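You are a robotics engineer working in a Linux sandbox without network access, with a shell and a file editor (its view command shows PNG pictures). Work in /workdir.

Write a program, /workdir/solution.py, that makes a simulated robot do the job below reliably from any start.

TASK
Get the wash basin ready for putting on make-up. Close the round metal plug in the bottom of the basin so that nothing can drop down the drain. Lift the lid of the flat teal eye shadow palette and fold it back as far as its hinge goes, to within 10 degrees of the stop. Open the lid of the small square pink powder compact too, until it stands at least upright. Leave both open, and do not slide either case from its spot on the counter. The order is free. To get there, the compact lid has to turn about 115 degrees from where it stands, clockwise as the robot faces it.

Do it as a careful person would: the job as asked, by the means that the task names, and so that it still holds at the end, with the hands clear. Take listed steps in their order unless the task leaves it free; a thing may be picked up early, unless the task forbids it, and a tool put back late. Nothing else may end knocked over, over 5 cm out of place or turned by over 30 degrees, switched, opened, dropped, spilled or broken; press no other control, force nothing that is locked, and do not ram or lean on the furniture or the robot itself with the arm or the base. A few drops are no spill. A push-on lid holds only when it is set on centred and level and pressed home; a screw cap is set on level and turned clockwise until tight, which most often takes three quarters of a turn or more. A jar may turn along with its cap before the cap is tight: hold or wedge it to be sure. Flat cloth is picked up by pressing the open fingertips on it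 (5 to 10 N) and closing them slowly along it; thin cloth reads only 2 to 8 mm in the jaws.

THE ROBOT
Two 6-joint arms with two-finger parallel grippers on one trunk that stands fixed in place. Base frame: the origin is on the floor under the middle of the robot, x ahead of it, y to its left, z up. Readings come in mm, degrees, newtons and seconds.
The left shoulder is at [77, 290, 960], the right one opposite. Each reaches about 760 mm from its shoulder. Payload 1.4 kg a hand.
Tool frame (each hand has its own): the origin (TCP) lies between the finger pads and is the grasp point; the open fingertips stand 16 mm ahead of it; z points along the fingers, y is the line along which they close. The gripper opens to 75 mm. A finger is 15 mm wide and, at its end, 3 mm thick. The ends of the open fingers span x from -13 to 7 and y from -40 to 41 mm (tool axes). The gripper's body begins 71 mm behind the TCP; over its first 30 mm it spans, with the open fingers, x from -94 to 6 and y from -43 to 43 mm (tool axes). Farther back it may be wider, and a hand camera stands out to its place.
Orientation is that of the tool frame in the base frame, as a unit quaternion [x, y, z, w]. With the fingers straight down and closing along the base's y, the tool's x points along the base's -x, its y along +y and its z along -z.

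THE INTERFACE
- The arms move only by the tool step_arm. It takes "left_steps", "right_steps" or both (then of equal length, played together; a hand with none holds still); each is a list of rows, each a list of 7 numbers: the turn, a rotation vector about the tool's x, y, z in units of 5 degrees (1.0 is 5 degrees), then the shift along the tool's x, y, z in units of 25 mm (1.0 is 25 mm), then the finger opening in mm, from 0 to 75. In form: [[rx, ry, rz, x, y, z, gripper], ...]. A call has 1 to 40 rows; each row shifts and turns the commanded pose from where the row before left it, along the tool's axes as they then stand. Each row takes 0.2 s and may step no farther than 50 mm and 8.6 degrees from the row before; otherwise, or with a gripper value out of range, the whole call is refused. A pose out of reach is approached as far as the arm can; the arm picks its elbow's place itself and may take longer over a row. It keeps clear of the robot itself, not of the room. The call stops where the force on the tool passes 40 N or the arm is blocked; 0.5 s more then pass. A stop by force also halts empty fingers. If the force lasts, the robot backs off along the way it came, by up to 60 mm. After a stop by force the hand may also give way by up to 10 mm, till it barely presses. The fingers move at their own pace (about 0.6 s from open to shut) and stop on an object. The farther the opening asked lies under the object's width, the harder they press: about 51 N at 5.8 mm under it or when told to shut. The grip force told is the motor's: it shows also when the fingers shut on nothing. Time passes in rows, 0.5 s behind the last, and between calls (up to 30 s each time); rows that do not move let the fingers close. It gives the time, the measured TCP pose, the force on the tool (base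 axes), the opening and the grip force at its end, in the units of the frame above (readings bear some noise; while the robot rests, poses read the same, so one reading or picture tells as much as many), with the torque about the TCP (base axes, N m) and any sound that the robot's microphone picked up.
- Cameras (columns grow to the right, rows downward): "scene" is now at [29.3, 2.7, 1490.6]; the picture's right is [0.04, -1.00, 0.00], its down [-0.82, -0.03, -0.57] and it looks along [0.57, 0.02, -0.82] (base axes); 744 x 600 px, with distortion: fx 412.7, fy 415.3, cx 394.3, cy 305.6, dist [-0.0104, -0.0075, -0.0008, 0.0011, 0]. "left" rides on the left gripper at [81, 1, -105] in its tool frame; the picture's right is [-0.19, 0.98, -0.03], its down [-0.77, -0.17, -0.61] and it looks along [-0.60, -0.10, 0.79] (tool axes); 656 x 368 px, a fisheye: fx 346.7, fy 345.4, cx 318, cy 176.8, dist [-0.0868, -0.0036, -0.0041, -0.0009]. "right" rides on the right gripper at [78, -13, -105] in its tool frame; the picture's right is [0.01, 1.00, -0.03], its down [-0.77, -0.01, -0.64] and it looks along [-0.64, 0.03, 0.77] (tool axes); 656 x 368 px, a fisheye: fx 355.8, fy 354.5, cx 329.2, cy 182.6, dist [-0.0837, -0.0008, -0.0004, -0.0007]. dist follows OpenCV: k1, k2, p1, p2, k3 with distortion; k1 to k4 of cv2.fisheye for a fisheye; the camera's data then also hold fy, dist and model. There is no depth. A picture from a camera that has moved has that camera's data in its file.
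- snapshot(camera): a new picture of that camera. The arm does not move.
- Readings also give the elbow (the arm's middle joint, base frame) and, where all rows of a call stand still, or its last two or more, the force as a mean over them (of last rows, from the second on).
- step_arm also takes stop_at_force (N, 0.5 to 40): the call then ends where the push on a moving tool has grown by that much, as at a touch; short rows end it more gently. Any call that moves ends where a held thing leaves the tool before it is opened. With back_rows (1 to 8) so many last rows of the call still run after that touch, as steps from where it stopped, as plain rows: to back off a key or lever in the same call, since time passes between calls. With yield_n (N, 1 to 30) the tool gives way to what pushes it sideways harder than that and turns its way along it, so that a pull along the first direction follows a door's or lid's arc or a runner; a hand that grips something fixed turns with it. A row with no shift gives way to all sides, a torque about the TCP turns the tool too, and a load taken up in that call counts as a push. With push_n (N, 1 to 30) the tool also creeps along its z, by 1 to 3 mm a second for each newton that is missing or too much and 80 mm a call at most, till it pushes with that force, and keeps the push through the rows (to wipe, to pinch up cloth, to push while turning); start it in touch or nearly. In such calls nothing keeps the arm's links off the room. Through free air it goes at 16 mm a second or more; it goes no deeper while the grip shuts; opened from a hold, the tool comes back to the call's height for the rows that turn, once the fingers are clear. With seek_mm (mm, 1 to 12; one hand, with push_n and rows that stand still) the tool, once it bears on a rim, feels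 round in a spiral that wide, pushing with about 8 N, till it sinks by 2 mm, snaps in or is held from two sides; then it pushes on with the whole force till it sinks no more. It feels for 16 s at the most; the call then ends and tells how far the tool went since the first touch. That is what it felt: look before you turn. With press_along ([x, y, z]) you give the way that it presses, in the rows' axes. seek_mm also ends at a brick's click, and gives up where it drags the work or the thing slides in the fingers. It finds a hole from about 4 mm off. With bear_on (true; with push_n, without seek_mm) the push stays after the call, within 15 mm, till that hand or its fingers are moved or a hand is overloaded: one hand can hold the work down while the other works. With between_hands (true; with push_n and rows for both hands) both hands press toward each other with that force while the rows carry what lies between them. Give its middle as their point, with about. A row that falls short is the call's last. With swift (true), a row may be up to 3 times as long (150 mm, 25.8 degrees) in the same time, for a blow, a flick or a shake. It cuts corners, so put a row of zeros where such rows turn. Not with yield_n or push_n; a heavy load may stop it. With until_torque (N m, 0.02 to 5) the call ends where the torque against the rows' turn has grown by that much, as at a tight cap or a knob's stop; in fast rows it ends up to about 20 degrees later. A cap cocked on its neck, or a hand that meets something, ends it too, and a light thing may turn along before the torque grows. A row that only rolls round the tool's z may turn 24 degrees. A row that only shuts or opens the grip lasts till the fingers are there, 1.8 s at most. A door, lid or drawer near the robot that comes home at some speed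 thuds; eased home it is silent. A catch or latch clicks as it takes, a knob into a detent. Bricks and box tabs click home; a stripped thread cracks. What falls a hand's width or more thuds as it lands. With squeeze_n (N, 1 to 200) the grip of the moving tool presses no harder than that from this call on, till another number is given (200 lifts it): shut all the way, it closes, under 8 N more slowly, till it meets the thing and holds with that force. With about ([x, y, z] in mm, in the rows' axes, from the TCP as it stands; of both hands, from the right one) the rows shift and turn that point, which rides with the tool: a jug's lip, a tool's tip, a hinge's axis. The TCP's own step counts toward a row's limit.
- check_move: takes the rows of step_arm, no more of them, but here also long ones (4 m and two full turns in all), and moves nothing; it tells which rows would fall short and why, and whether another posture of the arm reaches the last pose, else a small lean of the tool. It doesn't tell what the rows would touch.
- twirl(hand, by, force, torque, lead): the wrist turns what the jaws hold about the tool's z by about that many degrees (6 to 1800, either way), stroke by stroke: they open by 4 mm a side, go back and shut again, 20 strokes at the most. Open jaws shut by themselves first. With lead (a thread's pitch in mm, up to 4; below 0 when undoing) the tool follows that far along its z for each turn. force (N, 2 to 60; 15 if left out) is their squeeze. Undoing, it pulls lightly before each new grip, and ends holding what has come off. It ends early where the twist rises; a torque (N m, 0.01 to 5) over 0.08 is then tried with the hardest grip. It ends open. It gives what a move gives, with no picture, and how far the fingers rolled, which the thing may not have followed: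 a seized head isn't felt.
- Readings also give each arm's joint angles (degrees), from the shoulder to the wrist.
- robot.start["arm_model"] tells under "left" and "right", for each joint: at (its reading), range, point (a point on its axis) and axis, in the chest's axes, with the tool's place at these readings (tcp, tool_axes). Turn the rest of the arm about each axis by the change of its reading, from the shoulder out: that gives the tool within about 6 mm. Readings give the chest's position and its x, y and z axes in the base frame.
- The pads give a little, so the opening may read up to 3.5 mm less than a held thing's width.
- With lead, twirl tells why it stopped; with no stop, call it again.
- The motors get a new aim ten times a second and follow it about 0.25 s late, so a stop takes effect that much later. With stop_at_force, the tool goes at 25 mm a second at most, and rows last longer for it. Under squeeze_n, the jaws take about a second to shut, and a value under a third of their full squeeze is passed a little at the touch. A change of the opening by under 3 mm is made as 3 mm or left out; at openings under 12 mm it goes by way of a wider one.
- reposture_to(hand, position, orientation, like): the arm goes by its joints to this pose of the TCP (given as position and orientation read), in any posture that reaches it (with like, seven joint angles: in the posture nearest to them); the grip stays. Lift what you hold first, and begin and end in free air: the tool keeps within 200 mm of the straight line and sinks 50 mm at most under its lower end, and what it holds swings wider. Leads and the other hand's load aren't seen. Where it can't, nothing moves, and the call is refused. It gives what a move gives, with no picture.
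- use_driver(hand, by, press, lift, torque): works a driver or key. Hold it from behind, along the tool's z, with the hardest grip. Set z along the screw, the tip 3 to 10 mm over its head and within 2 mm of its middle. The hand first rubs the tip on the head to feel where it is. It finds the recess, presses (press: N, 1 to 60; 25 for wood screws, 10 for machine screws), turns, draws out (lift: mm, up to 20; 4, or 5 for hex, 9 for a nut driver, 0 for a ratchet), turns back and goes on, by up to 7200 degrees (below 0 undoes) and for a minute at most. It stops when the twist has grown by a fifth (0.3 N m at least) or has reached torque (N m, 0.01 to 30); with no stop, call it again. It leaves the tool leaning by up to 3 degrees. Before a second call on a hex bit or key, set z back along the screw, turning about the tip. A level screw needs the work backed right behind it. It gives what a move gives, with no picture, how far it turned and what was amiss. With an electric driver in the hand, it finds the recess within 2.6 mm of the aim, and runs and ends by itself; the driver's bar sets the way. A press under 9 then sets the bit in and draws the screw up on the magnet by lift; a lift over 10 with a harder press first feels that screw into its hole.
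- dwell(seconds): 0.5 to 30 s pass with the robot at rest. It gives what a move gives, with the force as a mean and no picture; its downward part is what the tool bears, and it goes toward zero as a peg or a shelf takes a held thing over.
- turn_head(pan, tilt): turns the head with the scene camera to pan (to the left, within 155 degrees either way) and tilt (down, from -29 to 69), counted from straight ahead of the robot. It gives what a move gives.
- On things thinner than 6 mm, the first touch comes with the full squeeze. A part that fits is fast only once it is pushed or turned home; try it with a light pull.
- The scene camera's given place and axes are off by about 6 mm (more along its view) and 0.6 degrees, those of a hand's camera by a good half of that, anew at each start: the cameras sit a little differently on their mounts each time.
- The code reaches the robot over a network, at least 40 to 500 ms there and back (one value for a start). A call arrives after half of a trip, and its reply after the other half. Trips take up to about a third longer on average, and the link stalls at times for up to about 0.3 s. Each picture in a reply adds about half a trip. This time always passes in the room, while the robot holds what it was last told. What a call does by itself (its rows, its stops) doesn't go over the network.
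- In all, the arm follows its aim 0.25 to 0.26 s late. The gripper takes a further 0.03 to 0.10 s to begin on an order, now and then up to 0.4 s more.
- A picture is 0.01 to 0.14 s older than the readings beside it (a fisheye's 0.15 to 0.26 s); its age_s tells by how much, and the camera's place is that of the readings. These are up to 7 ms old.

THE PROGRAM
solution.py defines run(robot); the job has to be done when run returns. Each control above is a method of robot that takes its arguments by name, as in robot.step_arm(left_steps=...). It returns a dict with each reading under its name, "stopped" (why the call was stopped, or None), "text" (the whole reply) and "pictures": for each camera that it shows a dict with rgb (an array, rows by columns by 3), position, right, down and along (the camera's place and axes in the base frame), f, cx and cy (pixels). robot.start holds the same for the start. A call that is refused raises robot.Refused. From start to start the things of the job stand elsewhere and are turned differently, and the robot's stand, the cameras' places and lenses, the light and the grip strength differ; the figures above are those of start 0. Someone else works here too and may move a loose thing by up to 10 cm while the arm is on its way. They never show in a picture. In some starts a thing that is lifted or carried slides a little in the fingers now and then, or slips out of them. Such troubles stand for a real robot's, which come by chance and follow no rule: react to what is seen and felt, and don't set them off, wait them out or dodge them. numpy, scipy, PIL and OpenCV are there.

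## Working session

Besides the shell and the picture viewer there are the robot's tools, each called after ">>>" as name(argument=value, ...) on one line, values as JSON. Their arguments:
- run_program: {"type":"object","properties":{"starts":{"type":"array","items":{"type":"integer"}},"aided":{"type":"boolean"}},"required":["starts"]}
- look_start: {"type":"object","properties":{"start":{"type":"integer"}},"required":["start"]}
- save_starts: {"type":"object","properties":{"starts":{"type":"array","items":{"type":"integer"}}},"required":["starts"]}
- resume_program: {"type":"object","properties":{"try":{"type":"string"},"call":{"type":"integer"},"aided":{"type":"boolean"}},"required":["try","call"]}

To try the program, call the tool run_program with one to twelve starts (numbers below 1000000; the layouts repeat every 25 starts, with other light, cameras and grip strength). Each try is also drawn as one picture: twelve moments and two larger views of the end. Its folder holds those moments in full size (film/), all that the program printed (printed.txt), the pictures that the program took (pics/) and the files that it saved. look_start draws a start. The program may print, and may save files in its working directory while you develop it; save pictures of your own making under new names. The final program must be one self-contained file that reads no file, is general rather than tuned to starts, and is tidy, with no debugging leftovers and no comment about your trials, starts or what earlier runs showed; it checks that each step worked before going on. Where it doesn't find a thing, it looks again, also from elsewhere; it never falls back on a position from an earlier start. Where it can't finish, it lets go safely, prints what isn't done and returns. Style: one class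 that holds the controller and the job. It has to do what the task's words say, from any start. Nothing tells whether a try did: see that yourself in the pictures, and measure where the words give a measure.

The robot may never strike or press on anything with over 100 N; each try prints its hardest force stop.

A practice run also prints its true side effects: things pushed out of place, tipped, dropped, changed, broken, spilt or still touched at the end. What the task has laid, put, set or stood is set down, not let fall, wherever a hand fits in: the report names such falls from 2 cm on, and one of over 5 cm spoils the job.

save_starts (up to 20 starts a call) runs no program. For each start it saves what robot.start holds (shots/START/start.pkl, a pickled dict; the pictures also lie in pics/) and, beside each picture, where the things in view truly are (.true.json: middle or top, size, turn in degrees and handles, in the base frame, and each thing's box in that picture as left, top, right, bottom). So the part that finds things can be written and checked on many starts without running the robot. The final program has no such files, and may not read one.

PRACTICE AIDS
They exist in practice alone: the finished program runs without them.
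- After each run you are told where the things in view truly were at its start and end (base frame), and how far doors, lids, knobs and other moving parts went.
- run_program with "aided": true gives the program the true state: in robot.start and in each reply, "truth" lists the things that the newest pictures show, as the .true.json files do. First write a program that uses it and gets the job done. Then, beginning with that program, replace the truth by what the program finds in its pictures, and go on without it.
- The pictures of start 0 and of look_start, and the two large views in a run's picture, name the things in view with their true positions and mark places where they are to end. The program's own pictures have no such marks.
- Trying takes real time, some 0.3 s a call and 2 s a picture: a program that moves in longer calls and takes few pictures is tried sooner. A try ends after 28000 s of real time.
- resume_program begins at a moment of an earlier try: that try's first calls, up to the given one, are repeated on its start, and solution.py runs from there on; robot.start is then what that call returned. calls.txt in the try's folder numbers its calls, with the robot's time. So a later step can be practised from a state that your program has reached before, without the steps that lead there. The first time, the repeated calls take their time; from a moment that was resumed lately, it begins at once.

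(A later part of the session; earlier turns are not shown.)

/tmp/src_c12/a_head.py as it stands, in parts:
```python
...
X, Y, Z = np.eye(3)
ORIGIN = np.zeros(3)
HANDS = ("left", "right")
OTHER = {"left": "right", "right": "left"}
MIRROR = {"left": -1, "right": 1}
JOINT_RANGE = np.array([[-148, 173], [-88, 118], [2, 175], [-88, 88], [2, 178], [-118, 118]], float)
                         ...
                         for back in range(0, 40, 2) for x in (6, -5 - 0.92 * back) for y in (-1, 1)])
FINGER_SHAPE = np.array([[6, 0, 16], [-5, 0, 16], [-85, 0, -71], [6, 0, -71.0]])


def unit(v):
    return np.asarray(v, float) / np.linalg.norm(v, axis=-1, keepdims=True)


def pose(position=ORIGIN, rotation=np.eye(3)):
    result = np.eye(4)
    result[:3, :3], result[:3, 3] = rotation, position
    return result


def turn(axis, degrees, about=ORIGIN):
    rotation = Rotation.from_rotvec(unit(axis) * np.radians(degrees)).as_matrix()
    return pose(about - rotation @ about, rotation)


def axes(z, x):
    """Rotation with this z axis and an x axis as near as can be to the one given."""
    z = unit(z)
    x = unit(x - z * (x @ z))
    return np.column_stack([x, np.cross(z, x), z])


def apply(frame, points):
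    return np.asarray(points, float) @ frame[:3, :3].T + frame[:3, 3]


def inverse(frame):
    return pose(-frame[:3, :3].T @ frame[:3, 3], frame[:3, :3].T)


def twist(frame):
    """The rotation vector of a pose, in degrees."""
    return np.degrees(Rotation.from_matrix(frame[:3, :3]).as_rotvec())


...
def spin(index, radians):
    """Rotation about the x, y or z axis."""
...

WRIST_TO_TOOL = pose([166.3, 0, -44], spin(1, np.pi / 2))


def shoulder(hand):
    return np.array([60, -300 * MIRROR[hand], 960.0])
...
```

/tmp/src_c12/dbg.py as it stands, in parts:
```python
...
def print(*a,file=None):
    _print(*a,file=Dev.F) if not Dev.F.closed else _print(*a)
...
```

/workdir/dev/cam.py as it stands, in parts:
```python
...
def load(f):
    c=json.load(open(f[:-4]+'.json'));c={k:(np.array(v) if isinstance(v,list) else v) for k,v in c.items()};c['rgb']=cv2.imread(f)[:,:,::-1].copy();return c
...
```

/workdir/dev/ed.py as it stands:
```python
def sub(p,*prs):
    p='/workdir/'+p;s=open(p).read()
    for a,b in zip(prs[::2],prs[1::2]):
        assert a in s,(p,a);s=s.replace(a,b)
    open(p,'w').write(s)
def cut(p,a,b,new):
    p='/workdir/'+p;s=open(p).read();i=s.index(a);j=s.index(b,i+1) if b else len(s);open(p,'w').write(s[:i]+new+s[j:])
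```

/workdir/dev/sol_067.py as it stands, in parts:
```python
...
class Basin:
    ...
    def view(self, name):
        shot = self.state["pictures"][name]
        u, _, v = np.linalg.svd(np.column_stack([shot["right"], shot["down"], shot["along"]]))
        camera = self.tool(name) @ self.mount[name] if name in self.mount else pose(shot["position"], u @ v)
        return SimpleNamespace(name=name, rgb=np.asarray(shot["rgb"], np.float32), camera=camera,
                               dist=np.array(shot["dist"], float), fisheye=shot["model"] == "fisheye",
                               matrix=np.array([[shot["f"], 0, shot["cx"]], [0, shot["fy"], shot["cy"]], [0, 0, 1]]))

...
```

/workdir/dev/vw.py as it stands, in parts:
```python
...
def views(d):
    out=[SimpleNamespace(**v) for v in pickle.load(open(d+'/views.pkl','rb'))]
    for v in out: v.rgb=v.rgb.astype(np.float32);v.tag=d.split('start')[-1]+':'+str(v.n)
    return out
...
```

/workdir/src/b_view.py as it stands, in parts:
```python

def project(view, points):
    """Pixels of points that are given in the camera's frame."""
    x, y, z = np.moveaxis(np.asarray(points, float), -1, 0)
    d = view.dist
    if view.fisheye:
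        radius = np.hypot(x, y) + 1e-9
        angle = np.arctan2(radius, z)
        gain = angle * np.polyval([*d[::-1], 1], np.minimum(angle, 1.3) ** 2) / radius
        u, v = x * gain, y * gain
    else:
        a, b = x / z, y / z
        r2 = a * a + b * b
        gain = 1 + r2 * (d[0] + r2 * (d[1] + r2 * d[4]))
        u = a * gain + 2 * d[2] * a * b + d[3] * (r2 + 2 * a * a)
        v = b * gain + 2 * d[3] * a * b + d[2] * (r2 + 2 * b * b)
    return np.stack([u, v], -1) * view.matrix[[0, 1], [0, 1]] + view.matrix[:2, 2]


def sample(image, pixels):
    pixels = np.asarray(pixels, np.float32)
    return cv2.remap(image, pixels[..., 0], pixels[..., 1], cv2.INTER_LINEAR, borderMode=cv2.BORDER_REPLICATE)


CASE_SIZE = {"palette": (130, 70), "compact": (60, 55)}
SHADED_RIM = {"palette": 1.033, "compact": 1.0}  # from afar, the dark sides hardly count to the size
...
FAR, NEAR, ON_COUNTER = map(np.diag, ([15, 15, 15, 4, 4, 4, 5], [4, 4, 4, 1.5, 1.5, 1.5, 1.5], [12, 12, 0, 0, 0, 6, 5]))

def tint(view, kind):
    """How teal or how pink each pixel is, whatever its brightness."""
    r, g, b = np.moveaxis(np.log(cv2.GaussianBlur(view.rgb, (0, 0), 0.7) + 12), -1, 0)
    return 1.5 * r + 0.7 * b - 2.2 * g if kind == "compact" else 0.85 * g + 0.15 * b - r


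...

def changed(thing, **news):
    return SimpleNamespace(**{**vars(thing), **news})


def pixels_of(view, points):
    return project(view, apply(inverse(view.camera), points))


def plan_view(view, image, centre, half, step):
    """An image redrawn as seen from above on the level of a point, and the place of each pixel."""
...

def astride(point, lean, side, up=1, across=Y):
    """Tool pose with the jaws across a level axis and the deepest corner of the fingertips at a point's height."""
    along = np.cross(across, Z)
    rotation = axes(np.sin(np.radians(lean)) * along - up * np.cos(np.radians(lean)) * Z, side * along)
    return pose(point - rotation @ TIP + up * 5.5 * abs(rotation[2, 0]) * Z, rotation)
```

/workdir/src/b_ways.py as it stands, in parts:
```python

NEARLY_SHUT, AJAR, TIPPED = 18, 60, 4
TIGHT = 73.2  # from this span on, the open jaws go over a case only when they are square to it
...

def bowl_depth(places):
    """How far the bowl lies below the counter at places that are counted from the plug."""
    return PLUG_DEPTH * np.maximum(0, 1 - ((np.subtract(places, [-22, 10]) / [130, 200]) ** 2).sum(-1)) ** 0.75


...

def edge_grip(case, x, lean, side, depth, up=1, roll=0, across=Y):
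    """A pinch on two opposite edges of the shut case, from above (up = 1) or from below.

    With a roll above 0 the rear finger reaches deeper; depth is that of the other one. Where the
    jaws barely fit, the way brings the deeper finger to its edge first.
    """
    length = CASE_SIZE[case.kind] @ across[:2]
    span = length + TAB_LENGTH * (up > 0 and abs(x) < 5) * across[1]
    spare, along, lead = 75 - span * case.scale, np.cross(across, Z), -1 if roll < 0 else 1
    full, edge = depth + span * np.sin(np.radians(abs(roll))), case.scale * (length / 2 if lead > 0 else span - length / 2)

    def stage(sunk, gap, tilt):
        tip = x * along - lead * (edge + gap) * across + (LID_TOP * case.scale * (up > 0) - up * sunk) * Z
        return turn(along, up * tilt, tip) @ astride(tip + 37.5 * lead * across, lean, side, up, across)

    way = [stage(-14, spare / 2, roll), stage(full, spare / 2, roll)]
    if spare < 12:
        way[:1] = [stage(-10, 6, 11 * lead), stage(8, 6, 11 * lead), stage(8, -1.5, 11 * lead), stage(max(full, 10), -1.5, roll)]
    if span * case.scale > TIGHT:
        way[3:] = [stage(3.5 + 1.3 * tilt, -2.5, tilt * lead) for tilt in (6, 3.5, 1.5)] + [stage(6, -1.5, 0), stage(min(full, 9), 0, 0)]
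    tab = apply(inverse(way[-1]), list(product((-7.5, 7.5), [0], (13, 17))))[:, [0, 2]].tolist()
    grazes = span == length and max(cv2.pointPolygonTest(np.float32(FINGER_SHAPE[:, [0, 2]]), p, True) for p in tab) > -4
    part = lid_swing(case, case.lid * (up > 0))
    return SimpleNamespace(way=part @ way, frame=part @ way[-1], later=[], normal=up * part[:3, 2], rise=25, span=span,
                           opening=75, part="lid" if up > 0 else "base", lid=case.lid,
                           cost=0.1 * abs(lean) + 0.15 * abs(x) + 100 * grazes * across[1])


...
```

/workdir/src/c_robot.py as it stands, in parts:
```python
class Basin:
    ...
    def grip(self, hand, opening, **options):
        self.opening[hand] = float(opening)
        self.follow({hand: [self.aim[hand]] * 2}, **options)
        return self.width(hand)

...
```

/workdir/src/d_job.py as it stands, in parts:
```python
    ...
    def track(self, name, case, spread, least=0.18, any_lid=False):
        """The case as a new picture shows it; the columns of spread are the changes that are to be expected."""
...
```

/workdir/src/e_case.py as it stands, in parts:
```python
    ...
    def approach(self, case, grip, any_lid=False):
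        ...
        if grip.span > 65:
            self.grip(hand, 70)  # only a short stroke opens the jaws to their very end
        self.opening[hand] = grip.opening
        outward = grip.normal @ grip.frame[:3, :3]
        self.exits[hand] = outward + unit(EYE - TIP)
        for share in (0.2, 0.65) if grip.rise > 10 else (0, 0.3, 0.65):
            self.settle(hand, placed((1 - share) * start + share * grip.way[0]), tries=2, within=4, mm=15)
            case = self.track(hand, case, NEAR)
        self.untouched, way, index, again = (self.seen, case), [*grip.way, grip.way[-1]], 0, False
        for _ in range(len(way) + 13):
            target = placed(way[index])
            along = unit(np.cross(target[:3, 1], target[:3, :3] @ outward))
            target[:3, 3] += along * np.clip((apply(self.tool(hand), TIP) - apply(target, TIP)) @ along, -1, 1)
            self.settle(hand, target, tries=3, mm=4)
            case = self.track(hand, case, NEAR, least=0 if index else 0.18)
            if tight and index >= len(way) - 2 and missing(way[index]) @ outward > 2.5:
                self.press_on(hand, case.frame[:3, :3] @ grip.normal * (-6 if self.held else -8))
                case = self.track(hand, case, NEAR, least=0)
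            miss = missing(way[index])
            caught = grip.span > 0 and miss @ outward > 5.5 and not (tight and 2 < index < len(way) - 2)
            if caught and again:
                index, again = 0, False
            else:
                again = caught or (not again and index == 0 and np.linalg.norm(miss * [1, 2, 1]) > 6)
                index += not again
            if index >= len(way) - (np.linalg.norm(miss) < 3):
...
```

```bash
cd /workdir && cat src/f_plug.py src/g_run.py; cat src/mk; cat src/dbg.py
```

```text
    # ---- the plug

    def pointing(self, point):
        """The hand and the turn of its tool that suit pressing down on a point best."""
        best = (-np.inf, None, None)
        for lean, hand, azimuth, roll in product(range(15, 61, 5), HANDS, range(-90, 91, 15), range(-180, 180, 10)):
            rotation = spin(2, np.radians(azimuth)) @ spin(1, np.radians(180 - lean)) @ spin(2, np.radians(roll))
            score = -0.4 * lean - 0.6 * np.degrees(np.arccos(rotation[2] @ unit(EYE - TIP)))
            if score + 95 > best[0]:
                shifts = (ORIGIN, 40 * Z, 20 * Z - 70 * rotation[:, 2])
                postures = [joints_for(hand, pose(point - rotation @ TIP + shift, rotation)) for shift in shifts]
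                slack = min(self.slack(q) for q in postures)
                if slack > 3:
                    gap = min(self.clearance(hand, q) for q in postures)
                    score += 1.5 * min(slack, 35) + min(gap, 40) + 2 * min(0, gap - 30)
                    best = max(best, (score, hand, rotation), key=lambda item: item[0])
        if best[1] is None:
            raise RuntimeError("the plug is out of reach")
        return best[1:]

    def press_down(self, hand, target, force):
        """Lowers the fingertips over a pose until they touch, presses and lifts them. Returns the level they got to."""
        self.settle(hand, pose(40 * Z) @ target, tries=3)
        for height in range(24, -41, -8):
            self.settle(hand, pose(height * Z) @ target, tries=1, mm=4)
            if apply(self.tool(hand), TIP)[2] > apply(target, TIP)[2] + height + 11:
                break
        self.move(hand, *[self.loaded(hand, self.tool(hand), -force * Z)] * 2, mm=5)
        level = apply(self.tool(hand), TIP)[2]
        self.move(hand, self.tool(hand), pose(45 * Z) @ self.tool(hand), mm=12)
        return level

    def close_plug(self):
        """Presses on the plug with shut fingertips until the head's camera sees that it has gone all the way down."""
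        centre = self.room[:3, 3] - PLUG_DEPTH * Z
        (hand, rotation), cap, drops = self.pointing(centre), centre + PLUG_TRAVEL * Z, [0]
        self.opening[hand] = 0.0
        for force in (7, 12, 18, 26):
            for height, back in ((50, 90), (20, 70)):
                self.travel(hand, self.posture(hand, pose(centre + height * Z, rotation) @ pose(-back * Z - TIP)))
                plug = fit_plug(self.look(hand), centre)
                if plug.clearness < 0.7:
                    raise RuntimeError(f"the {hand} camera doesn't make out the plug")
                # Until the bowl has been touched, the flange's size helps to tell how far off it is.
                eye = self.seen.camera[:3, 3]
                centre = eye + (plug.centre - eye) / plug.scale ** (0.4 * (len(drops) == 1))
            centre[2] = self.press_down(hand, pose(centre, rotation) @ pose(-TIP), force)
            self.move(hand, self.aside(hand, self.aim[hand] @ pose(-80 * Z)))
            self.travel(hand, PARKED)
            drops.append(cap_drop(self.first_view, self.look("scene"), cap))
            if drops[-1] > PLUG_TRAVEL - 1.2 or PLUG_TRAVEL / 2 < drops[-1] < drops[-2] + 0.7:
                return
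        raise RuntimeError("the plug doesn't stay down")

    # ---- turning the palette

    def pushing_rotations(self, case, step):
        """Turns of the tool, in the base frame, with the fingers slanting down toward a case."""
        angles = list(product(range(-30, 31, step), range(110, 161, 5), range(-90, 91, 15)))
        toward = axes(Z, case.frame[:3, 3] - shoulder(self.nearer_hand(case)))
        return toward @ Rotation.from_euler("ZYZ", angles, degrees=True).as_matrix()

    def turning_plan(self, case, spot, degrees, ease):
        """The cost and the first of up to three pushes that turn the palette by an angle and keep it on its spot."""
        def stray(before, frame):
            left = apply(inverse(self.room) @ frame, corners)[:, 1]
            out, way = np.linalg.norm(frame[:2, 3] - [spot[:2], before[:2, 3]], axis=1)
            return 0.2 * way + max(0, out - 18) ** 2 / 8 + max(0, left.max() - SIDE_WALL) + 2 * max(0, 240 - left.mean())

        corners = np.r_[CASE_SIZE[case.kind], 0] * case.scale / 2 * list(product((-1, 1), (-1, 1), [0]))
        away = unit((spot - shoulder(self.nearer_hand(case)))[:2])
        pushes, plans = [push for sixths in range(1, 7) for push in rim_pushes(case, degrees * sixths / 6)], []
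        for push, point in product(pushes, self.slipped):
            push.cost += 30 * (np.linalg.norm(push.point - point) < 8)
        for plan in (plan for count in (1, 2, 3) for plan in product(pushes, repeat=count)):
            if abs(sum(push.degrees for push in plan) - degrees) < 0.1:
                frames = list(accumulate([case.frame] + [push.motion for push in plan], np.matmul))
                offset = frames[-1][:2, 3] - spot[:2]
                cost = sum(map(stray, frames, frames[1:])) + sum(push.cost for push in plan)
                plans.append((cost + 0.4 * np.linalg.norm(offset) + max(0, offset @ away), plan, frames))
        best = (np.inf, None)
        for cost, plan, frames in sorted(plans, key=lambda item: item[0]):
            for push, *ends in zip(plan, frames, frames[1:]):
                for frame in ends:
                    if cost < min(best[0], 120):
                        tip = apply(frame, push.point + push.outward * (5 + 12 * max(0, frame[:2, :3] @ push.outward @ away)))
                        cost += 0.4 * max(0, 15 - ease(*(tip[:2] / 8).round() * 8))
            if cost < min(best[0], 120):
                best = cost, plan[0]
        return best

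    def shove(self, case, angles):
        """Makes the first push toward the easiest of these turns. Returns the palette as it then lies and the turn's sense."""
        @cache
        def ease(x, y):
            pokes = [side_push(rotation, 6, LID_TOP * Z, ORIGIN, []) for rotation in self.pushing_rotations(case, 30)]
            return self.best_grip(pose([x, y, spot[2]]), pokes, [hand]).score

        hand, spot = self.nearer_hand(case), self.homes.get(case.kind, case).frame[:3, 3]
        push = min((self.turning_plan(case, spot, angle, ease) for angle in angles), key=lambda plan: plan[0], default=(0, None))[1]
        if push is None:
            return case, 0
        motions = [turn(Z, angle, push.pivot) for angle in np.linspace(0, push.degrees, 5)[1:]]
        ways = product(case.frame[:3, :3].T @ self.pushing_rotations(case, 15), (6, 11))
        grip = self.best_grip(case.frame, [side_push(*way, push.point, push.outward, motions) for way in ways], [hand])
        frame = self.approach(case, grip).frame
        for tool in grip.later:
            self.settle(hand, frame @ tool, tries=2, within=3, mm=4)
        self.move(hand, self.tool(hand), pose(45 * Z) @ self.tool(hand), mm=8)
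        self.withdraw(hand)
        self.travel(hand, PARKED)
        turned = self.spot_again(case)
        if twist(inverse(case.frame) @ turned.frame)[2] / push.degrees < 0.4:
            self.slipped.append(push.point)
        return turned, np.sign(push.degrees)

    def swivel(self, case):
        """Turns the palette on its spot if the jaws can't get across it as it lies. Returns it as it then lies."""
        def score(frame):
            return self.best_grip(frame, grips, [self.nearer_hand(case)]).score

        grips, spot, senses = self.lifting_grips(case), self.homes.get(case.kind, case).frame[:3, 3], (1, -1)
        for count in range(11):
            if case.kind == "compact" or not any(senses) or score(case.frame) > (-8 - 1.5 * count if count else -22):
                break
            home = pose(spot, case.frame[:3, :3])
            goals = [max((score(home @ turn(Z, sense * angle)) - angle, sense * (angle + 4)) for angle in range(10, 91, 5))
                     for sense in senses]
            case, *senses = self.shove(case, [angle for worth, angle in goals if worth > -100])
        return case

    def swivel_back(self, kind):
        """Turns a palette that has stayed shut back to the way it lay."""
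        case = self.inspect(kind)
        for _ in range(10):
            angle = twist(inverse(case.frame) @ self.homes[kind].frame)[2]
            if abs(angle) < 10:
                return
            case, sense = self.shove(case, [angle])
            if not sense:
                break
        raise RuntimeError("the fingers don't get it round")

    # ---- the job

    def pick_up(self, kind):
        """Lifts a shut case. Returns the grip for setting it down again and its spot as that arm reads it."""
        case = self.swivel(self.inspect(kind))
        home = self.off_wall(self.homes.get(kind, case)).frame
        lifting, setting = max(([self.best_grip(case.frame, self.lifting_grips(case), [hand]),
                                 self.best_grip(home, self.setting_grips(case), [hand])] for hand in HANDS),
                               key=lambda pair: pair[0].score + pair[1].score)
        if setting.score == -np.inf:
            raise RuntimeError("no hand could set it down open")
        spot = self.take(case, lifting)
        self.lift(lifting.hand)
        return setting, spot @ inverse(case.frame) @ home

    def straighten(self, case, grip, error):
        """Lifts the open case by its lid and sets it on its spot anew."""
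        self.take(case, grip)
        spot = self.carried(grip.hand).frame @ nudge(0.8 * np.r_[error[:3, 3], twist(error)])
        self.lift(grip.hand, 20 + STOP - case.lid)
        self.review(grip.hand, swing=30)
        self.set_down(grip.hand, spot, case.lid + TIPPED / 2)

    def spread(self, hand, stroke):
        """Parts the fingers and shuts them again; the lower tip presses down where it is while the upper one makes the stroke."""
        start = self.aim[hand]
        for share in np.linspace(0, 1, 7):
            self.opening[hand] = share * np.linalg.norm(stroke)
            self.move(hand, self.loaded(hand, pose(share / 2 * stroke) @ start, -2 * Z), mm=5)
        self.opening[hand] = 0.0
        self.move(hand, *[pose(stroke / 2) @ start] * 3, mm=8)

    def fold_back(self, case):
        """Turns the half-open lid farther back, with the fingers between it and the base."""
        grip = self.best_grip(case.frame, self.folding_grips(case))
        case, hand = self.approach(case, grip), grip.hand
        if grip.stroke is None:
            for tool in grip.later:
                self.settle(hand, case.frame @ tool, tries=2, within=2, mm=4)
        else:
            self.spread(hand, case.frame[:3, :3] @ grip.stroke)
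        self.exits[hand] = unit(EYE - TIP) + 0.7 * lid_swing(case, STOP / 2)[:3, 1] @ grip.frame[:3, :3]
        self.withdraw(hand)
        self.grip(hand, 50)
        self.lids[case.kind] = self.track(hand, with_lid(case, STOP - 2), 1.5 * NEAR, least=0, any_lid=True).lid

    def open_case(self, kind):
        for attempt in range(6):
            if self.lids.get(kind, 0) < NEARLY_SHUT:
                setting, spot = self.pick_up(kind)
                self.open_in_hands(setting)
                self.set_down(setting.hand, spot, setting.lid)
            home = self.off_wall(self.homes[kind])
            case = self.from_above(changed(home, lid=self.lids[kind]))
            error, self.lids[kind] = inverse(case.frame) @ home.frame, case.lid
            astray = max(np.linalg.norm(error[:2, 3]), abs(twist(error)[2]))
            if case.lid < NEARLY_SHUT:
                continue
            grip = self.best_grip(case.frame, [face_grip(case, *place, case.lid) for place in self.lid_places(case)])
            if astray > 14 + attempt and grip.score > -60:
                self.straighten(case, grip, error)
            elif astray > 22:
                raise RuntimeError("it stands off its spot")
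            elif case.lid < OPEN_ENOUGH[kind]:
                self.fold_back(case)
            else:
                return
        raise RuntimeError("it doesn't stay wide open on its spot")

    def lay_down(self, hand):
        """Lays a case that can't be opened on its spot, else in the bowl, in whatever way the hand can."""
        held = self.held[hand]
        home = self.homes[held.kind].frame
        bowl = [apply(self.room, [-22, y, 15 - bowl_depth([-22, y])]) for y in (0, -70, -110, -140)]
        places = [home] + [pose(point, home[:3, :3]) for point in bowl]
        yaws = sorted(range(-180, 180, 15), key=abs)
        for dip, place, tilt, yaw in product((0, 45, -45), places, (0, 180, 60, -60, 120, -120), yaws):
            frame = place @ turn(Z, yaw) @ turn(Y, dip) @ turn(X, tilt)
            frame[2, 3] += place[2, 3] + 10 - case_spheres(changed(held, frame=frame))[:, 2].min()
            postures = [joints_for(hand, pose(height * Z) @ frame @ inverse(held.frame)) for height in (0, 50)]
            if all(self.slack(q) > 6 and self.clearance(hand, q) > 15 for q in postures):
                return self.set_down(hand, frame, held.lid)
        raise RuntimeError(f"there is no place to lay the {held.kind} down")

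    def clear_hands(self):
        for hand in sorted(HANDS, key=lambda side: (side in self.held, side in self.held and self.held[side].grip.part != "base")):
            if list(self.held) == [hand]:
                self.lay_down(hand)
            self.release(hand)
            self.travel(hand, PARKED)

    def attempt(self, name, step, *arguments):
        """Tries a step up to three times and leaves the hands clear. Tells whether it is done."""
        for tries_left in (2, 1, 0):
            try:
                try:
                    step(*arguments)
                finally:
                    self.clear_hands()
                return True
            except Exception as trouble:
                print(f"{'Trying again' if tries_left else 'Not done'}: {name}, as {trouble}.")
        return False

    def work(self):
        if self.attempt("finding the plug and the cases, and so the whole job", self.survey):
            self.attempt("closing the plug", self.close_plug)
            for kind in ("compact", "palette"):
                self.attempt(f"opening the {kind}", self.open_case, kind)
            if "palette" in self.homes and self.lids.get("palette", 0) < NEARLY_SHUT:
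                self.attempt("putting the shut palette straight", self.swivel_back, "palette")


def run(robot):
    Basin(robot).work()
#!/bin/sh
# mk job [run mark]
cd /workdir; cat src/[a-z]_*.py src/dbg.py dev/$1.py > solution.py
[ -n "$2" ] && python - $2 $3 <<'P'
import sys,glob,pickle
d=glob.glob('/workdir/runs/%s*'%sys.argv[1])[0]
t,s=pickle.load(open(d+'/log.pkl','rb'))['marks'][sys.argv[2]]
open('/workdir/solution.py','a').write('\nRESUME=%r\nFROM=%r\n'%(s,sys.argv[2]))
print(d,'call',[l.split()[0] for l in open(d+'/calls.txt') if l.split()[0].isdigit() and abs(float(l.split()[1])-t)<.06])
P
python dev/lint.py solution.py; exit 0

import pickle,time,traceback
np.set_printoptions(precision=1,suppress=True,linewidth=200)
_print=print
def print(*a,file=None):
    _print(*a,file=Dev.F) if not Dev.F.closed else _print(*a)
class Spy:
    def __init__(s,r): s.r=r;s.start=r.start;s.Refused=r.Refused;s.n=0;s.truth={};s.first={};s.note(r.start)
    def note(s,res):
        for t in res.get('truth',[]) or []:
            n=t['name']
            if n=='compact lid': n='plid' if np.linalg.norm(np.subtract(t['handles'][0],t['pivot']))>65 else 'clid'
            s.truth[n]=dict(t,n=s.n);s.first.setdefault(n,t)
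    def __getattr__(s,k):
        def f(**a):
            res=getattr(s.r,k)(**a);s.n+=1;s.note(res)
            for l in res['text'].split('\n'):
                if k!='snapshot' and l.strip() and not l.startswith(('left_','right_','time_s','chest','head','stops so')) and 'allow a turn' not in l: print(s.n,'TEXT',l[:150])
            return res
        return f
class Dev(Basin):
    F=open('track.txt','w');LOG=[];VIEWS=[];MARKS={}
    def follow(s,paths,**k):
        r=Basin.follow(s,paths,**k)
        for h in paths: s.LOG.append(dict(n=s.robot.n,t=s.state['time_s'],h=h,aim=s.aim[h],tool=s.tool(h),q=s.joints(h),lag=s.lag(h),g=s.width(h),stop=r))
        return r
    def look(s,name):
        v=Basin.look(s,name)
        s.VIEWS.append(dict(v.__dict__,name=name,rgb=v.rgb.astype(np.uint8),n=s.robot.n,truth=dict(s.robot.truth),tools={h:s.tool(h) for h in HANDS},widths={h:s.width(h) for h in HANDS}))
        return v
    def track(s,h,case,*a,**k):
        try: f=Basin.track(s,h,case,*a,**k)
        finally: s.VIEWS[-1]['guess']=vars(case)
        s.VIEWS[-1]['fit']=vars(f);T=inverse(f.frame)@(s.tool(h) if h in HANDS else case.frame@pose(-TIP));y=T[:3,1]*np.sign(T[np.argmax(np.abs(T[:3,1])),1]);t=s.robot.truth.get(f.kind[0]+'lid',{})
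        print(s.robot.n,h[0],f'sup {f.support:.2f} k{f.scale:.3f} L{f.lid:.0f}',apply(T,TIP),'y',np.degrees(y).round().astype(int),h in HANDS and s.width(h),t.get('now'),file=s.F)
        return f
    def take(s,case,grip,*a,**k):
        T=getattr(grip,'frame',np.eye(4));print('TAKE',case.kind,getattr(grip,'hand',0),apply(T,TIP),T[:3,2]*100,'score',np.round(grip.score))
        return Basin.take(s,case,grip,*a,**k)
    def set_down(s,h,home,stance):
        s.mark('down%d'%s.robot.n,args=(h,home,stance));k=s.held[h].kind
        Basin.set_down(s,h,home,stance);print('DOWN',k,round(stance))
    def where(s,k):
        t=s.robot.truth.get(k[0]+'lid');t0=s.robot.first.get(k[0]+'lid')
        if not t: return ''
        c=[np.add(x['pivot'],np.cross(Z,x['axis'])*CASE_SIZE[k][1]/2) for x in (t0,t)]
        return 'true %.0f off %s yaw %.0f'%(t['now'],(c[1]-c[0]).round(),np.degrees(np.arctan2(np.cross(t0['axis'],t['axis'])[2],np.dot(t0['axis'],t['axis']))))
    def from_above(s,case):
        f=Basin.from_above(s,case);e=inverse(case.frame)@f.frame
        print('SEEN',f.kind,'lid %.0f'%f.lid,(f.frame-case.frame)[:2,3].round(),twist(e)[2].round(),s.where(f.kind));return f
    def turning_plan(s,case,spot,deg,ease):
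        h=s.homes.get(case.kind,case).frame;r=Basin.turning_plan(s,case,spot,deg,ease)
        print('AT',(case.frame-h)[:2,3].round(),twist(inverse(h)@case.frame)[2].round(),s.where(case.kind))
        if r[1]: f=case.frame@r[1].motion;print('  PLAN',deg,'cost %.0f'%r[0],r[1].point[:2].round(),'to',(f-h)[:2,3].round(),twist(inverse(h)@f)[2].round())
        return r
    def approach(s,case,grip,*a):
        if hasattr(grip,'stroke'): print('  WAY',apply(grip.frame,TIP),grip.frame[:3,2]*100,grip.stroke,'score %.0f'%grip.score)
        return Basin.approach(s,case,grip,*a)
    def fold_back(s,case):
        s.mark('spread%d'%s.robot.n,args=(case,));print('SPREAD');Basin.fold_back(s,case)
    def open_in_hands(s,setting):
        s.mark('up%d'%s.robot.n,args=(setting,));print('SETTING',setting.place,setting.lid,round(setting.score));return Basin.open_in_hands(s,setting)
    def survey(s):
        Basin.survey(s)
        if 'tip-out tray' in s.robot.truth: e=inverse(s.true_room())@s.room;print('ROOM',e[:3,3],twist(e)[2].round(1))
        s.mark('plug')
    def press_down(s,h,target,force):
        r=Basin.press_down(s,h,target,force);print('PRESS',h,force,'aim',apply(target,TIP),'level %.0f'%r);return r
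    def open_case(s,kind):
        s.mark(kind);return Basin.open_case(s,kind)
    def mark(s,tag,**extra):
        print('MARK',tag,s.robot.n,s.state['time_s'])
        s.MARKS[tag]=(s.state['time_s'],pickle.dumps(dict({k:v for k,v in s.__dict__.items() if k not in('robot','state','seen')},**extra)))
    def true_room(s):
        T=s.robot.truth;o=np.array(T['basin stopper']['centre'],float);v=np.array(T['tip-out tray']['axis'],float);v=unit(v*np.sign(v[1]))
        return pose(o+97*Z,np.column_stack([np.cross(v,Z),v,Z]))
    def tell(s,*names):
        print('     true',*[' '.join(f'{k} {t[k]}' for k in('centre','now','yaw','tilt') if k in t)+' |' for t in(s.robot.truth.get(n,{}) for n in names)])
def run(robot):
    b=Dev(Spy(robot))
    if 'RESUME' in globals(): b.__dict__.update(pickle.loads(RESUME))
    try: job(b)
    except Exception: print(''.join(l for l in traceback.format_exc().splitlines(True)[-9:] if '^^' not in l))
    pickle.dump(dict(log=b.LOG,marks=b.MARKS),open('log.pkl','wb'));pickle.dump(b.VIEWS,open('views.pkl','wb'));b.F.close();print(' '*3000)
_drop=cap_drop
def cap_drop(*a):
    r=_drop(*a);print('DROP',r);return r
```

```bash
cd /workdir && cat dev/tr; ls runs | tail -8; d=$(ls -d runs/091*start73*); cat $d/track.txt | head -120
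```

```text
#!/bin/sh
# tr RUN [all]: the dev log of each start of a run
cd /workdir; for D in $(ls -d runs/$1*); do echo "== $D $(tail -1 $D/calls.txt)"; if [ -n "$2" ]; then cat $D/track.txt; else grep -v ' sup \|^MARK\|^TAKE' $D/track.txt; fi | cut -c1-200; done
090_start50
090_start51
090_start52
090_start54
090_start56
091_start42
091_start54
091_start73
ROOM [15.8  4.  -6. ] -1.4
MARK plug 17 8.8
MARK palette 17 8.8
20 l sup 0.72 k1.080 L0 [47.3 13.3 76.9] y [  0  46 -34] 75.0 -0.0
AT [0. 0.] 0.0 true -0 off [0. 0. 0.] yaw 0
  PLAN 49 cost 29 [-56.  38.] to [14.  8.] 25.0
AT [0. 0.] 0.0 true -0 off [0. 0. 0.] yaw 0
  PLAN -59 cost 24 [-56. -38.] to [-19.  -1.] -30.0
24 l sup 0.86 k1.080 L0 [-89.3  13.2 110.1] y [-31 -33  36] 75.0 -0.0
26 l sup 0.85 k1.080 L0 [-70.8  10.8  88.7] y [-30 -34  35] 0.0 -0.0
28 l sup 0.81 k1.080 L0 [-60.1 -27.2  59.3] y [-30 -34  35] 0.0 -0.0
31 l sup 0.53 k1.080 L0 [-55.  -58.7  35.8] y [ 29  35 -35] 0.0 -0.0
35 l sup 0.38 k1.080 L0 [-52.7 -55.6  10.1] y [ 28  35 -35] 0.0 -0.0
39 l sup 0.38 k1.080 L0 [-53.6 -58.7  13.6] y [-29 -34  35] 0.0 -0.0
AT [-13.   9.] -31.0 true -0 off [-13.   9.   0.] yaw -31
  PLAN -29.0 cost 21 [21. 38.] to [4. 8.] -46.0
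53 l sup 0.68 k1.080 L0 [10.7 69.3 64.1] y [43 -1 38] 75.0 -0.0
55 l sup 0.50 k1.080 L0 [13.2 80.9 54.7] y [42 -2 39] 0.0 -0.0
57 l sup 0.79 k1.080 L0 [20.1 62.8 46.4] y [43 -2 38] 0.0 -0.0
59 l sup 0.66 k1.080 L0 [24.9 47.3 35.5] y [43 -2 38] 0.0 -0.0
62 l sup 0.45 k1.080 L0 [24.6 49.4 20.4] y [42 -3 39] 0.0 -0.0
65 l sup 0.59 k1.080 L0 [25.8 45.9 19.4] y [43 -1 38] 0.0 -0.0
AT [7. 8.] -44.0 true -0 off [6. 7. 1.] yaw -44
  PLAN -14.0 cost 11 [-56. -38.] to [-1. 13.] -58.0
79 l sup 0.81 k1.080 L0 [-35.8 -11.3  90.7] y [-21  39 -36] 75.0 -0.0
82 l sup 0.86 k1.080 L0 [-41.6  -5.1  84. ] y [-22  42 -33] 0.0 -0.0
84 l sup 0.93 k1.080 L0 [-48.7 -32.9  50.8] y [-22  42 -32] 0.0 -0.0
86 l sup 1.00 k1.080 L0 [-56.7 -55.6  32.3] y [-22  41 -33] 0.0 -0.0
88 l sup 0.96 k1.080 L0 [-56.9 -53.3  10.2] y [-22  42 -33] 0.0 -0.0
TAKE palette left [-30.    0.3  15.3] [ 69.5   0.  -71.9] score 10.0
100 l sup 0.98 k1.080 L0 [-83.7  -3.7  71.8] y [  0  56 -11] 75.0 -0.0
103 l sup 0.99 k1.080 L0 [-89.1  11.7  64.3] y [  0  56 -11] 75.0 -0.0
105 l sup 0.97 k1.080 L0 [-52.8   9.1  52.1] y [  0  56 -11] 75.0 -0.0
107 l sup 0.96 k1.080 L0 [-32.5   7.6  41.3] y [  0  56 -11] 75.0 -0.0
110 l sup 0.72 k1.080 L0 [-29.7   7.6  23.4] y [  0  56 -11] 75.0 -0.0
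114 l sup 0.73 k1.080 L0 [-29.4   2.7  22.5] y [  0  56 -13] 75.0 -0.0
118 l sup 0.42 k1.080 L0 [-30.3  -0.7  20.3] y [ 2 57 -7] 75.0 -0.0
122 l sup 0.58 k1.080 L0 [-29.8   1.8  20.8] y [ 4 57 -6] 75.0 -0.0
126 l sup 0.77 k1.080 L0 [-30.6   1.8  17.8] y [  3  56 -11] 75.0 -0.0
130 l sup 0.68 k1.080 L0 [-42.7   4.1  24. ] y [  0  56 -12] 75.0 -0.0
134 l sup 0.66 k1.080 L0 [-34.3  -4.1  37.3] y [ 2 55 17] 75.0 -0.0
136 l sup 0.66 k1.080 L0 [-32.8  -2.8  29.1] y [ 3 55 16] 75.0 -0.0
140 l sup 0.42 k1.080 L0 [-24.8  -1.5  21.6] y [ 0 57  5] 75.0 -0.0
142 l sup 0.49 k1.080 L0 [-20.3   0.   19.3] y [-1 57  7] 75.0 -0.0
146 l sup 0.57 k1.080 L0 [-31.    2.8  29.5] y [ 0 57 -4] 75.0 -0.0
148 l sup 0.76 k1.080 L0 [-29.2   2.6  29.3] y [ 0 57 -4] 75.0 -0.0
152 l sup 0.50 k1.080 L0 [-19.1   2.3  25.9] y [-1 57 -4] 75.0 0.0
154 l sup 0.55 k1.080 L0 [-18.8   2.3  24.8] y [-1 57 -4] 75.0 0.0
158 l sup 0.86 k1.080 L0 [-30.2   5.6  26.1] y [-6 57 -5] 75.0 -0.0
162 l sup 0.93 k1.080 L0 [-30.8   7.9  43. ] y [  0  56 -11] 75.0 -0.0
166 l sup 0.64 k1.080 L0 [-31.5   9.6  21.3] y [  1  56 -11] 75.0 -0.0
170 l sup 0.70 k1.080 L0 [-30.5   1.8  24.3] y [  2  56 -10] 75.0 -0.0
174 l sup 0.53 k1.080 L0 [-31.6   1.3  19.8] y [ 3 57 -9] 75.0 -0.0
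178 l sup 0.48 k1.080 L0 [-28.6  -1.9  20.3] y [ 3 57 -6] 75.0 -0.0
182 l sup 0.80 k1.080 L0 [-31.3   1.3  20.6] y [ 3 57 -8] 75.0 -0.0
186 l sup 0.75 k1.080 L0 [-37.4   0.9  23.2] y [  0  56 -10] 75.0 -0.0
190 l sup 0.72 k1.080 L0 [-30.1   4.4  23.9] y [  0  56 -12] 75.0 -0.0
192 l sup 0.00 k1.080 L0 [-32.8  -5.3   8. ] y [  1  55 -15] 75.0 -0.0
196 l sup 0.00 k1.080 L0 [-28.1  -8.8  27.9] y [ 0 57 -7] 75.0 -0.0
198 l sup 0.00 k1.080 L0 [-26.4 -12.   23. ] y [ 1 57 -7] 75.0 -0.0
202 l sup 0.00 k1.080 L0 [-26.8  -8.7  24.8] y [ 0 57 -8] 75.0 -0.0
204 l sup 0.00 k1.080 L0 [-26.7 -11.3  21.6] y [ 1 57 -8] 75.0 -0.0
Trying again: palette, as the left fingers don't get round the palette.
MARK palette 208 338.1
Trying again: palette, as the palette is nowhere to be seen.
MARK palette 221 352.6
Not done: palette, as the palette is nowhere to be seen.
```

```bash
cd /workdir && d=$(ls -d runs/091*start54*); cat $d/track.txt | head -50
```

```text
ROOM [-4.   3.4 -7. ] 0.0
MARK plug 17 8.8
MARK palette 17 8.8
20 l sup 0.68 k1.073 L0 [ 36.4 -26.5  89.4] y [ 50  21 -19] 75.0 -0.0
TAKE palette left [-30.   -0.   16.1] [ 86.6   0.  -50. ] score 5.0
24 l sup 0.66 k1.073 L0 [-98.2  -9.2  61.9] y [-1 56 10] 75.0 -0.0
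27 l sup 0.69 k1.073 L0 [-83.8 -13.   62. ] y [ 0 56 11] 75.0 -0.0
29 l sup 0.53 k1.073 L0 [-51.1  -9.2  53.6] y [ 0 56 11] 75.0 -0.0
33 l sup 0.50 k1.073 L0 [-30.1  -8.2  41.9] y [ 0 56 11] 75.0 -0.0
37 l sup 0.80 k1.073 L0 [-33.2  -9.   25.3] y [ 3 56 11] 75.0 -0.0
41 l sup 0.85 k1.073 L0 [-32.7  -5.4  24.1] y [ 1 56 11] 75.0 -0.0
45 l sup 0.78 k1.073 L0 [-31.6  -1.4  20.9] y [ 0 57  7] 75.0 -0.0
49 l sup 0.87 k1.073 L0 [-32.7  -1.9  22.3] y [ 0 57  5] 75.0 -0.0
53 l sup 0.84 k1.073 L0 [-34.4  -2.   24.2] y [-3 57  3] 75.0 -0.0
57 l sup 0.77 k1.073 L0 [-29.3  -0.1  24.8] y [-2 57  1] 75.0 -0.0
61 l sup 0.80 k1.073 L0 [-33.9   1.5  20. ] y [ 3 57  1] 75.0 -0.0
63 l sup 0.88 k1.073 L0 [-48.4  -3.7   3.8] y [ 4 57  0] 75.0 -0.0
67 l sup 0.87 k1.073 L0 [-47.3  -2.7   2.4] y [ 0 57 -1] 75.0 -0.0
70 l sup 0.87 k1.073 L0 [-47.7  -2.9   2.5] y [ 0 57 -1] 74.2 0.0
MARK up72 72 97.8
SETTING (0, 10, -1) 119 24
74 l sup 0.87 k1.073 L0 [-42.3  -2.    3.2] y [ 0 57  0] 74.2 0.0
76 l sup 0.82 k1.073 L0 [-39.7   0.    4.5] y [-2 57 -1] 74.2 -0.0
TAKE palette right [21.  -0.1  5.9] [55.9  0.  82.9] score 23.0
78 r sup 0.97 k1.073 L0 [  0.9 -33.7 -56.1] y [  7  56 -12] 75.0 -0.0
81 r sup 0.96 k1.073 L0 [ 10.9  -6.  -50.6] y [ 0 57 -9] 75.0 -0.0
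83 r sup 0.93 k1.073 L0 [ 15.4  -9.6 -33.2] y [  0  56 -10] 75.0 -0.0
85 r sup 0.88 k1.073 L0 [ 20.9  -7.9 -21.2] y [  0  56 -11] 75.0 -0.0
88 r sup 0.72 k1.073 L0 [19.3 -6.7 -1.3] y [  0  56 -10] 75.0 -0.0
91 r sup 0.79 k1.073 L0 [20.1 -1.4 -2.1] y [  0  56 -11] 75.0 -0.0
95 r sup 0.75 k1.073 L0 [20.4 -0.6 -1.6] y [ 0 57 -6] 75.0 -0.0
99 r sup 0.82 k1.073 L0 [19.7 -0.1 -2.7] y [-1 57 -5] 75.0 -0.0
102 r sup 0.78 k1.073 L0 [19.8  0.8  0.3] y [ 0 57  1] 75.0 -0.0
106 r sup 0.77 k1.073 L0 [17.2  0.5  5.8] y [ 1 57  1] 75.0 -0.0
110 r sup 0.73 k1.073 L0 [17.2  0.4  8.4] y [ 1 57  1] 75.0 -0.0
114 r sup 0.73 k1.073 L0 [17.3  0.5  8.4] y [ 0 57  1] 75.0 -0.0
117 r sup 0.74 k1.073 L0 [17.3  0.5  8.5] y [ 0 57  1] 74.4 0.0
120 r sup 0.66 k1.073 L0 [17.3  0.3  8.7] y [ 1 57  1] 74.5 0.1
123 r sup 0.71 k1.073 L0 [17.1  0.4  8. ] y [ 0 57  0] 74.4 0.0
TAKE palette left [-22.   -0.1  14.5] [ 55.9   0.  -82.9] score 29.0
125 l sup 1.00 k1.073 L0 [-87.6 -14.9  78.8] y [-4 56 11] 75.0 0.0
128 l sup 1.00 k1.073 L0 [-81.9 -15.3  69.3] y [ 0 56 11] 75.0 0.0
130 l sup 0.97 k1.073 L0 [-48.2  -9.3  51.7] y [ 0 56 11] 75.0 0.0
132 l sup 0.96 k1.073 L0 [-22.5  -7.2  40.7] y [ 0 56 11] 75.0 0.0
136 l sup 0.55 k1.073 L0 [-23.   -7.4  23.1] y [ 1 56 11] 75.0 0.0
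140 l sup 0.51 k1.073 L0 [-23.2  -1.1  22.7] y [ 0 56 12] 75.0 0.0
144 l sup 0.53 k1.073 L0 [-22.2   0.   21.3] y [ 0 57  7] 75.0 -0.0
148 l sup 0.52 k1.073 L0 [-25.8   0.9  19.5] y [-3 57  4] 75.0 -0.0
151 l sup 0.49 k1.073 L0 [-23.3   0.9  18.2] y [ 0 57  1] 75.0 -0.0
153 l sup 0.54 k1.073 L0 [-23.4   0.8  17.7] y [-1 57  0] 75.0 -0.0
```

```bash
cd /workdir && rm -rf /tmp/src_c13 && cp -r src /tmp/src_c13 && cat dev/ed.py dev/lint.py dev/j6.py && grep -n "tips under\|upright" src/e_case.py; cat src/[a-z]_*.py > /tmp/final.py && awk 'length>120 {c++} END {print c" long lines"}' /tmp/final.py && awk 'length>120 {print FILENAME":"FNR": "length}' src/[a-z]_*.py
```

```text
def sub(p,*prs):
    p='/workdir/'+p;s=open(p).read()
    for a,b in zip(prs[::2],prs[1::2]):
        assert a in s,(p,a);s=s.replace(a,b)
    open(p,'w').write(s)
def cut(p,a,b,new):
    p='/workdir/'+p;s=open(p).read();i=s.index(a);j=s.index(b,i+1) if b else len(s);open(p,'w').write(s[:i]+new+s[j:])
import sys,symtable,builtins
src=open(sys.argv[1]).read();t=symtable.symtable(src,'s','exec')
top={s.get_name() for s in t.get_symbols() if s.is_assigned() or s.is_imported() or s.is_namespace()};used=set()
def walk(t):
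    for s in t.get_symbols():
        if s.is_referenced() and (s.is_global() or t.get_type()=='module'): used.add(s.get_name())
        if t.get_type()=='function' and s.is_local() and s.is_assigned() and not s.is_referenced() and not s.get_name().startswith('_') and len(sys.argv)>2 and not any(s.get_name() in ids(c) for c in t.get_children()): print('unused local',t.get_name(),s.get_name())
    for c in t.get_children(): walk(c)
def ids(t): return set(t.get_identifiers()).union(*[ids(c) for c in t.get_children()])
walk(t)
print('undefined:',used-top-set(dir(builtins))-{'RESUME','FROM'},'unused:',top-used-{'run'})
def job(b):
    b.work()
47 long lines
src/b_view.py:44: 122
src/b_view.py:110: 127
src/b_view.py:115: 122
src/b_view.py:119: 130
src/b_view.py:243: 132
src/b_view.py:261: 123
src/b_view.py:288: 126
src/b_view.py:295: 126
src/b_view.py:324: 124
src/b_view.py:346: 124
src/b_view.py:366: 123
src/b_ways.py:17: 135
src/b_ways.py:40: 123
src/b_ways.py:48: 129
src/b_ways.py:50: 137
src/b_ways.py:52: 121
src/b_ways.py:65: 121
src/b_ways.py:92: 123
src/b_ways.py:98: 125
src/b_ways.py:104: 128
src/b_ways.py:106: 121
src/b_ways.py:114: 137
src/b_ways.py:115: 123
src/b_ways.py:139: 125
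src/c_robot.py:65: 124
src/c_robot.py:114: 127
src/c_robot.py:123: 123
src/c_robot.py:127: 125
src/c_robot.py:145: 133
src/c_robot.py:175: 124
src/c_robot.py:194: 123
src/c_robot.py:220: 132
src/c_robot.py:229: 142
src/c_robot.py:247: 123
src/e_case.py:22: 121
src/e_case.py:25: 127
src/e_case.py:34: 139
src/e_case.py:46: 123
src/e_case.py:59: 127
src/e_case.py:247: 122
src/g_run.py:15: 121
src/g_run.py:33: 126
src/g_run.py:40: 127
src/g_run.py:47: 132
src/g_run.py:74: 123
src/g_run.py:115: 130
src/g_run.py:176: 131
```

```bash
cd /workdir && cat > /tmp/e1.py <<'E'
exec(open('dev/ed.py').read())
sub('src/e_case.py',
'''            case = self.track(hand, case, NEAR, least=0 if index else 0.18)
''',
'''            case = self.track(hand, case, NEAR, least=0 if index else 0.18)
            if tight and not self.held and np.hypot(*twist(inverse(resting.frame) @ case.frame)[:2]) > 8:
                raise RuntimeError(f"the {case.kind} tips under the fingers")
''',
'''        self.untouched, way, index, again = (self.seen, case), [*grip.way, grip.way[-1]], 0, False
''',
'''        self.untouched = self.seen, case
        resting, way, index, again = case, [*grip.way, grip.way[-1]], 0, False
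''')
E
python /tmp/e1.py && python - <<'E'
import pickle,glob,numpy as np
from scipy.spatial.transform import Rotation as R
for r in ('091_start54','091_start73'):
    V=pickle.load(open(f'/workdir/runs/{r}/views.pkl','rb'))
    print(r,[(v['n'],round(float(np.degrees(np.arccos(v['fit']['frame'][2,2]))))) for v in V if 'fit' in v and (v['n']<72 if '54' in r else 99<v['n']<195)])
E
```

```text
091_start54 [(20, 3), (24, 2), (27, 1), (29, 1), (33, 1), (37, 2), (41, 2), (45, 2), (49, 2), (53, 2), (57, 2), (61, 1), (63, 3), (67, 6), (70, 6)]
091_start73 [(100, 2), (103, 2), (105, 2), (107, 2), (110, 2), (114, 2), (118, 2), (122, 3), (126, 11), (130, 21), (134, 1), (136, 2), (140, 4), (142, 4), (146, 12), (148, 12), (152, 10), (154, 8), (158, 2), (162, 2), (166, 2), (170, 2), (174, 2), (178, 2), (182, 8), (186, 15), (190, 23), (192, 23)]
```

```bash
cd /workdir && cat > /tmp/e2.py <<'E'
exec(open('dev/ed.py').read())
cut('src/b_view.py','CASE_SIZE = ','def tint','# ---- finding cases, the plug and the fingertips in pictures\n\n')
cut('src/b_ways.py','NEARLY_SHUT, AJAR','def bowl_depth','# ---- grips and pushes, in a case\'s frame\n\n')
s=open('src/b_view.py').read();i=s.index('\n\ndef astride');astride=s[i+2:];open('src/b_view.py','w').write(s[:i])
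sub('src/b_ways.py','def edge_grip(',astride+'\n\ndef edge_grip(')
sub('src/b_view.py','''def changed(thing, **news):
    return SimpleNamespace(**{**vars(thing), **news})


def pixels_of(view, points):
    return project(view, apply(inverse(view.camera), points))


''','')
s=open('src/a_head.py').read();i=s.index('\n\ndef project');cam=s[i+2:];open('src/a_head.py','w').write(s[:i])
cam=cam.replace('def sample(','''def pixels_of(view, points):
    return project(view, apply(inverse(view.camera), points))


def sample(''')
sub('src/b_view.py','def tint(',cam+'\n\ndef tint(')
sub('src/a_head.py','''ORIGIN = np.zeros(3)
HANDS''','''ORIGIN = np.zeros(3)

# The robot.
HANDS''',
'''FINGER_SHAPE = np.array([[6, 0, 16], [-5, 0, 16], [-85, 0, -71], [6, 0, -71.0]])

''','''FINGER_SHAPE = np.array([[6, 0, 16], [-5, 0, 16], [-85, 0, -71], [6, 0, -71.0]])
WRIST_TO_TOOL = np.array([[0, 0, 1, 166.3], [0, 1, 0, 0], [-1, 0, 0, -44], [0, 0, 0, 1]])

# The cases at their nominal size.
CASE_SIZE = {"palette": (130, 70), "compact": (60, 55)}
SHADED_RIM = {"palette": 1.033, "compact": 1.0}  # from afar, the dark sides hardly count to the size
BASE_TOP, HINGE_HEIGHT, LID_TOP, TAB_LENGTH = 11, 11.7, 19, 3
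NEARLY_SHUT, AJAR, STOP = 18, 60, 115  # angles of a lid
OPEN_ENOUGH = {"palette": 108, "compact": 94}
TIPPED = 4  # how far an open case leans back as it is set down
TIGHT = 73.2  # from this span on, the open jaws go over a case only when they are square to it
DRAG_RADIUS = 46  # how far from the palette's middle the counter's friction acts

# How far a case's place, turn and lid may be from where they are expected.
FAR = np.diag([15, 15, 15, 4, 4, 4, 5])
NEAR = np.diag([4, 4, 4, 1.5, 1.5, 1.5, 1.5])
ON_COUNTER = np.diag([12, 12, 0, 0, 0, 6, 5])

# The wash stand.
USUAL_COUNTER_HEIGHT, PLUG_DEPTH, PLUG_TRAVEL, FLANGE_RADIUS, CAP_RADIUS = 800, 113, 14, 28.3, 17.9
SIDE_WALL = 346  # to the left of the plug


# ---- geometry

def changed(thing, **news):
    return SimpleNamespace(**{**vars(thing), **news})

''',
'''WRIST_TO_TOOL = pose([166.3, 0, -44], spin(1, np.pi / 2))


''','''# ---- the arms

''')
E
python /tmp/e2.py && src/mk j6
```

```text
Traceback (most recent call last):
  File "/tmp/e2.py", line 15, in <module>
    s=open('src/a_head.py').read();i=s.index('\n\ndef project');cam=s[i+2:];open('src/a_head.py','w').write(s[:i])
                                     ~~~~~~~^^^^^^^^^^^^^^^^^^^
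ValueError: substring not found
```

```bash
cd /workdir && for f in a_head b_view b_ways; do echo "== $f"; head -5 src/$f.py; echo ...; tail -4 src/$f.py; done; grep -n "^def project\|^def sample\|^def tint\|^# ----\|^def changed\|^def pixels_of\|^def astride" src/*.py
```

```text
== a_head
"""Closes the basin's plug and opens the eye shadow palette and the powder compact.

Lengths are in mm, angles in degrees, poses are 4 x 4 matrices. A case's frame lies in the middle
of its underside: x along the hinge, y toward the tab, z up.
"""
...
    """Motion of a tool point (mm per radian) and turn of the tool, for each joint."""
    tool, points, directions = chain(hand, joints)
    return np.vstack([np.cross(directions, apply(tool, point) - points).T, directions.T])

== b_view

def project(view, points):
    """Pixels of points that are given in the camera's frame."""
    x, y, z = np.moveaxis(np.asarray(points, float), -1, 0)
    d = view.dist
...
    def cost(x):
        return np.r_[(project(view, apply(inverse(moved(x)), tips)) - seen).ravel() / 0.4, x]

    return moved(least_squares(cost, np.zeros(6)).x)
== b_ways


# ---- grips and pushes, in a case's frame

def bowl_depth(places):
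...
    bearings = np.degrees(np.arctan2(EYE[0] - points[..., 0], points[..., 2] - EYE[2]))
    hidden = np.maximum(0, np.abs(bearings - 38) - 18).mean(1)
    near = np.maximum(0, 65 - np.linalg.norm((points - TIP)[..., ::2], axis=-1).min(1))
    return start @ pose(shifts[np.argmin(40 * hidden + 10 * near + np.linalg.norm(shifts, axis=1))])
src/b_view.py:2:def project(view, points):
src/b_view.py:20:def sample(image, pixels):
src/b_view.py:25:# ---- finding cases, the plug and the fingertips in pictures
src/b_view.py:27:def tint(view, kind):
src/b_ways.py:3:# ---- grips and pushes, in a case's frame
src/b_ways.py:27:def astride(point, lean, side, up=1, across=Y):
```

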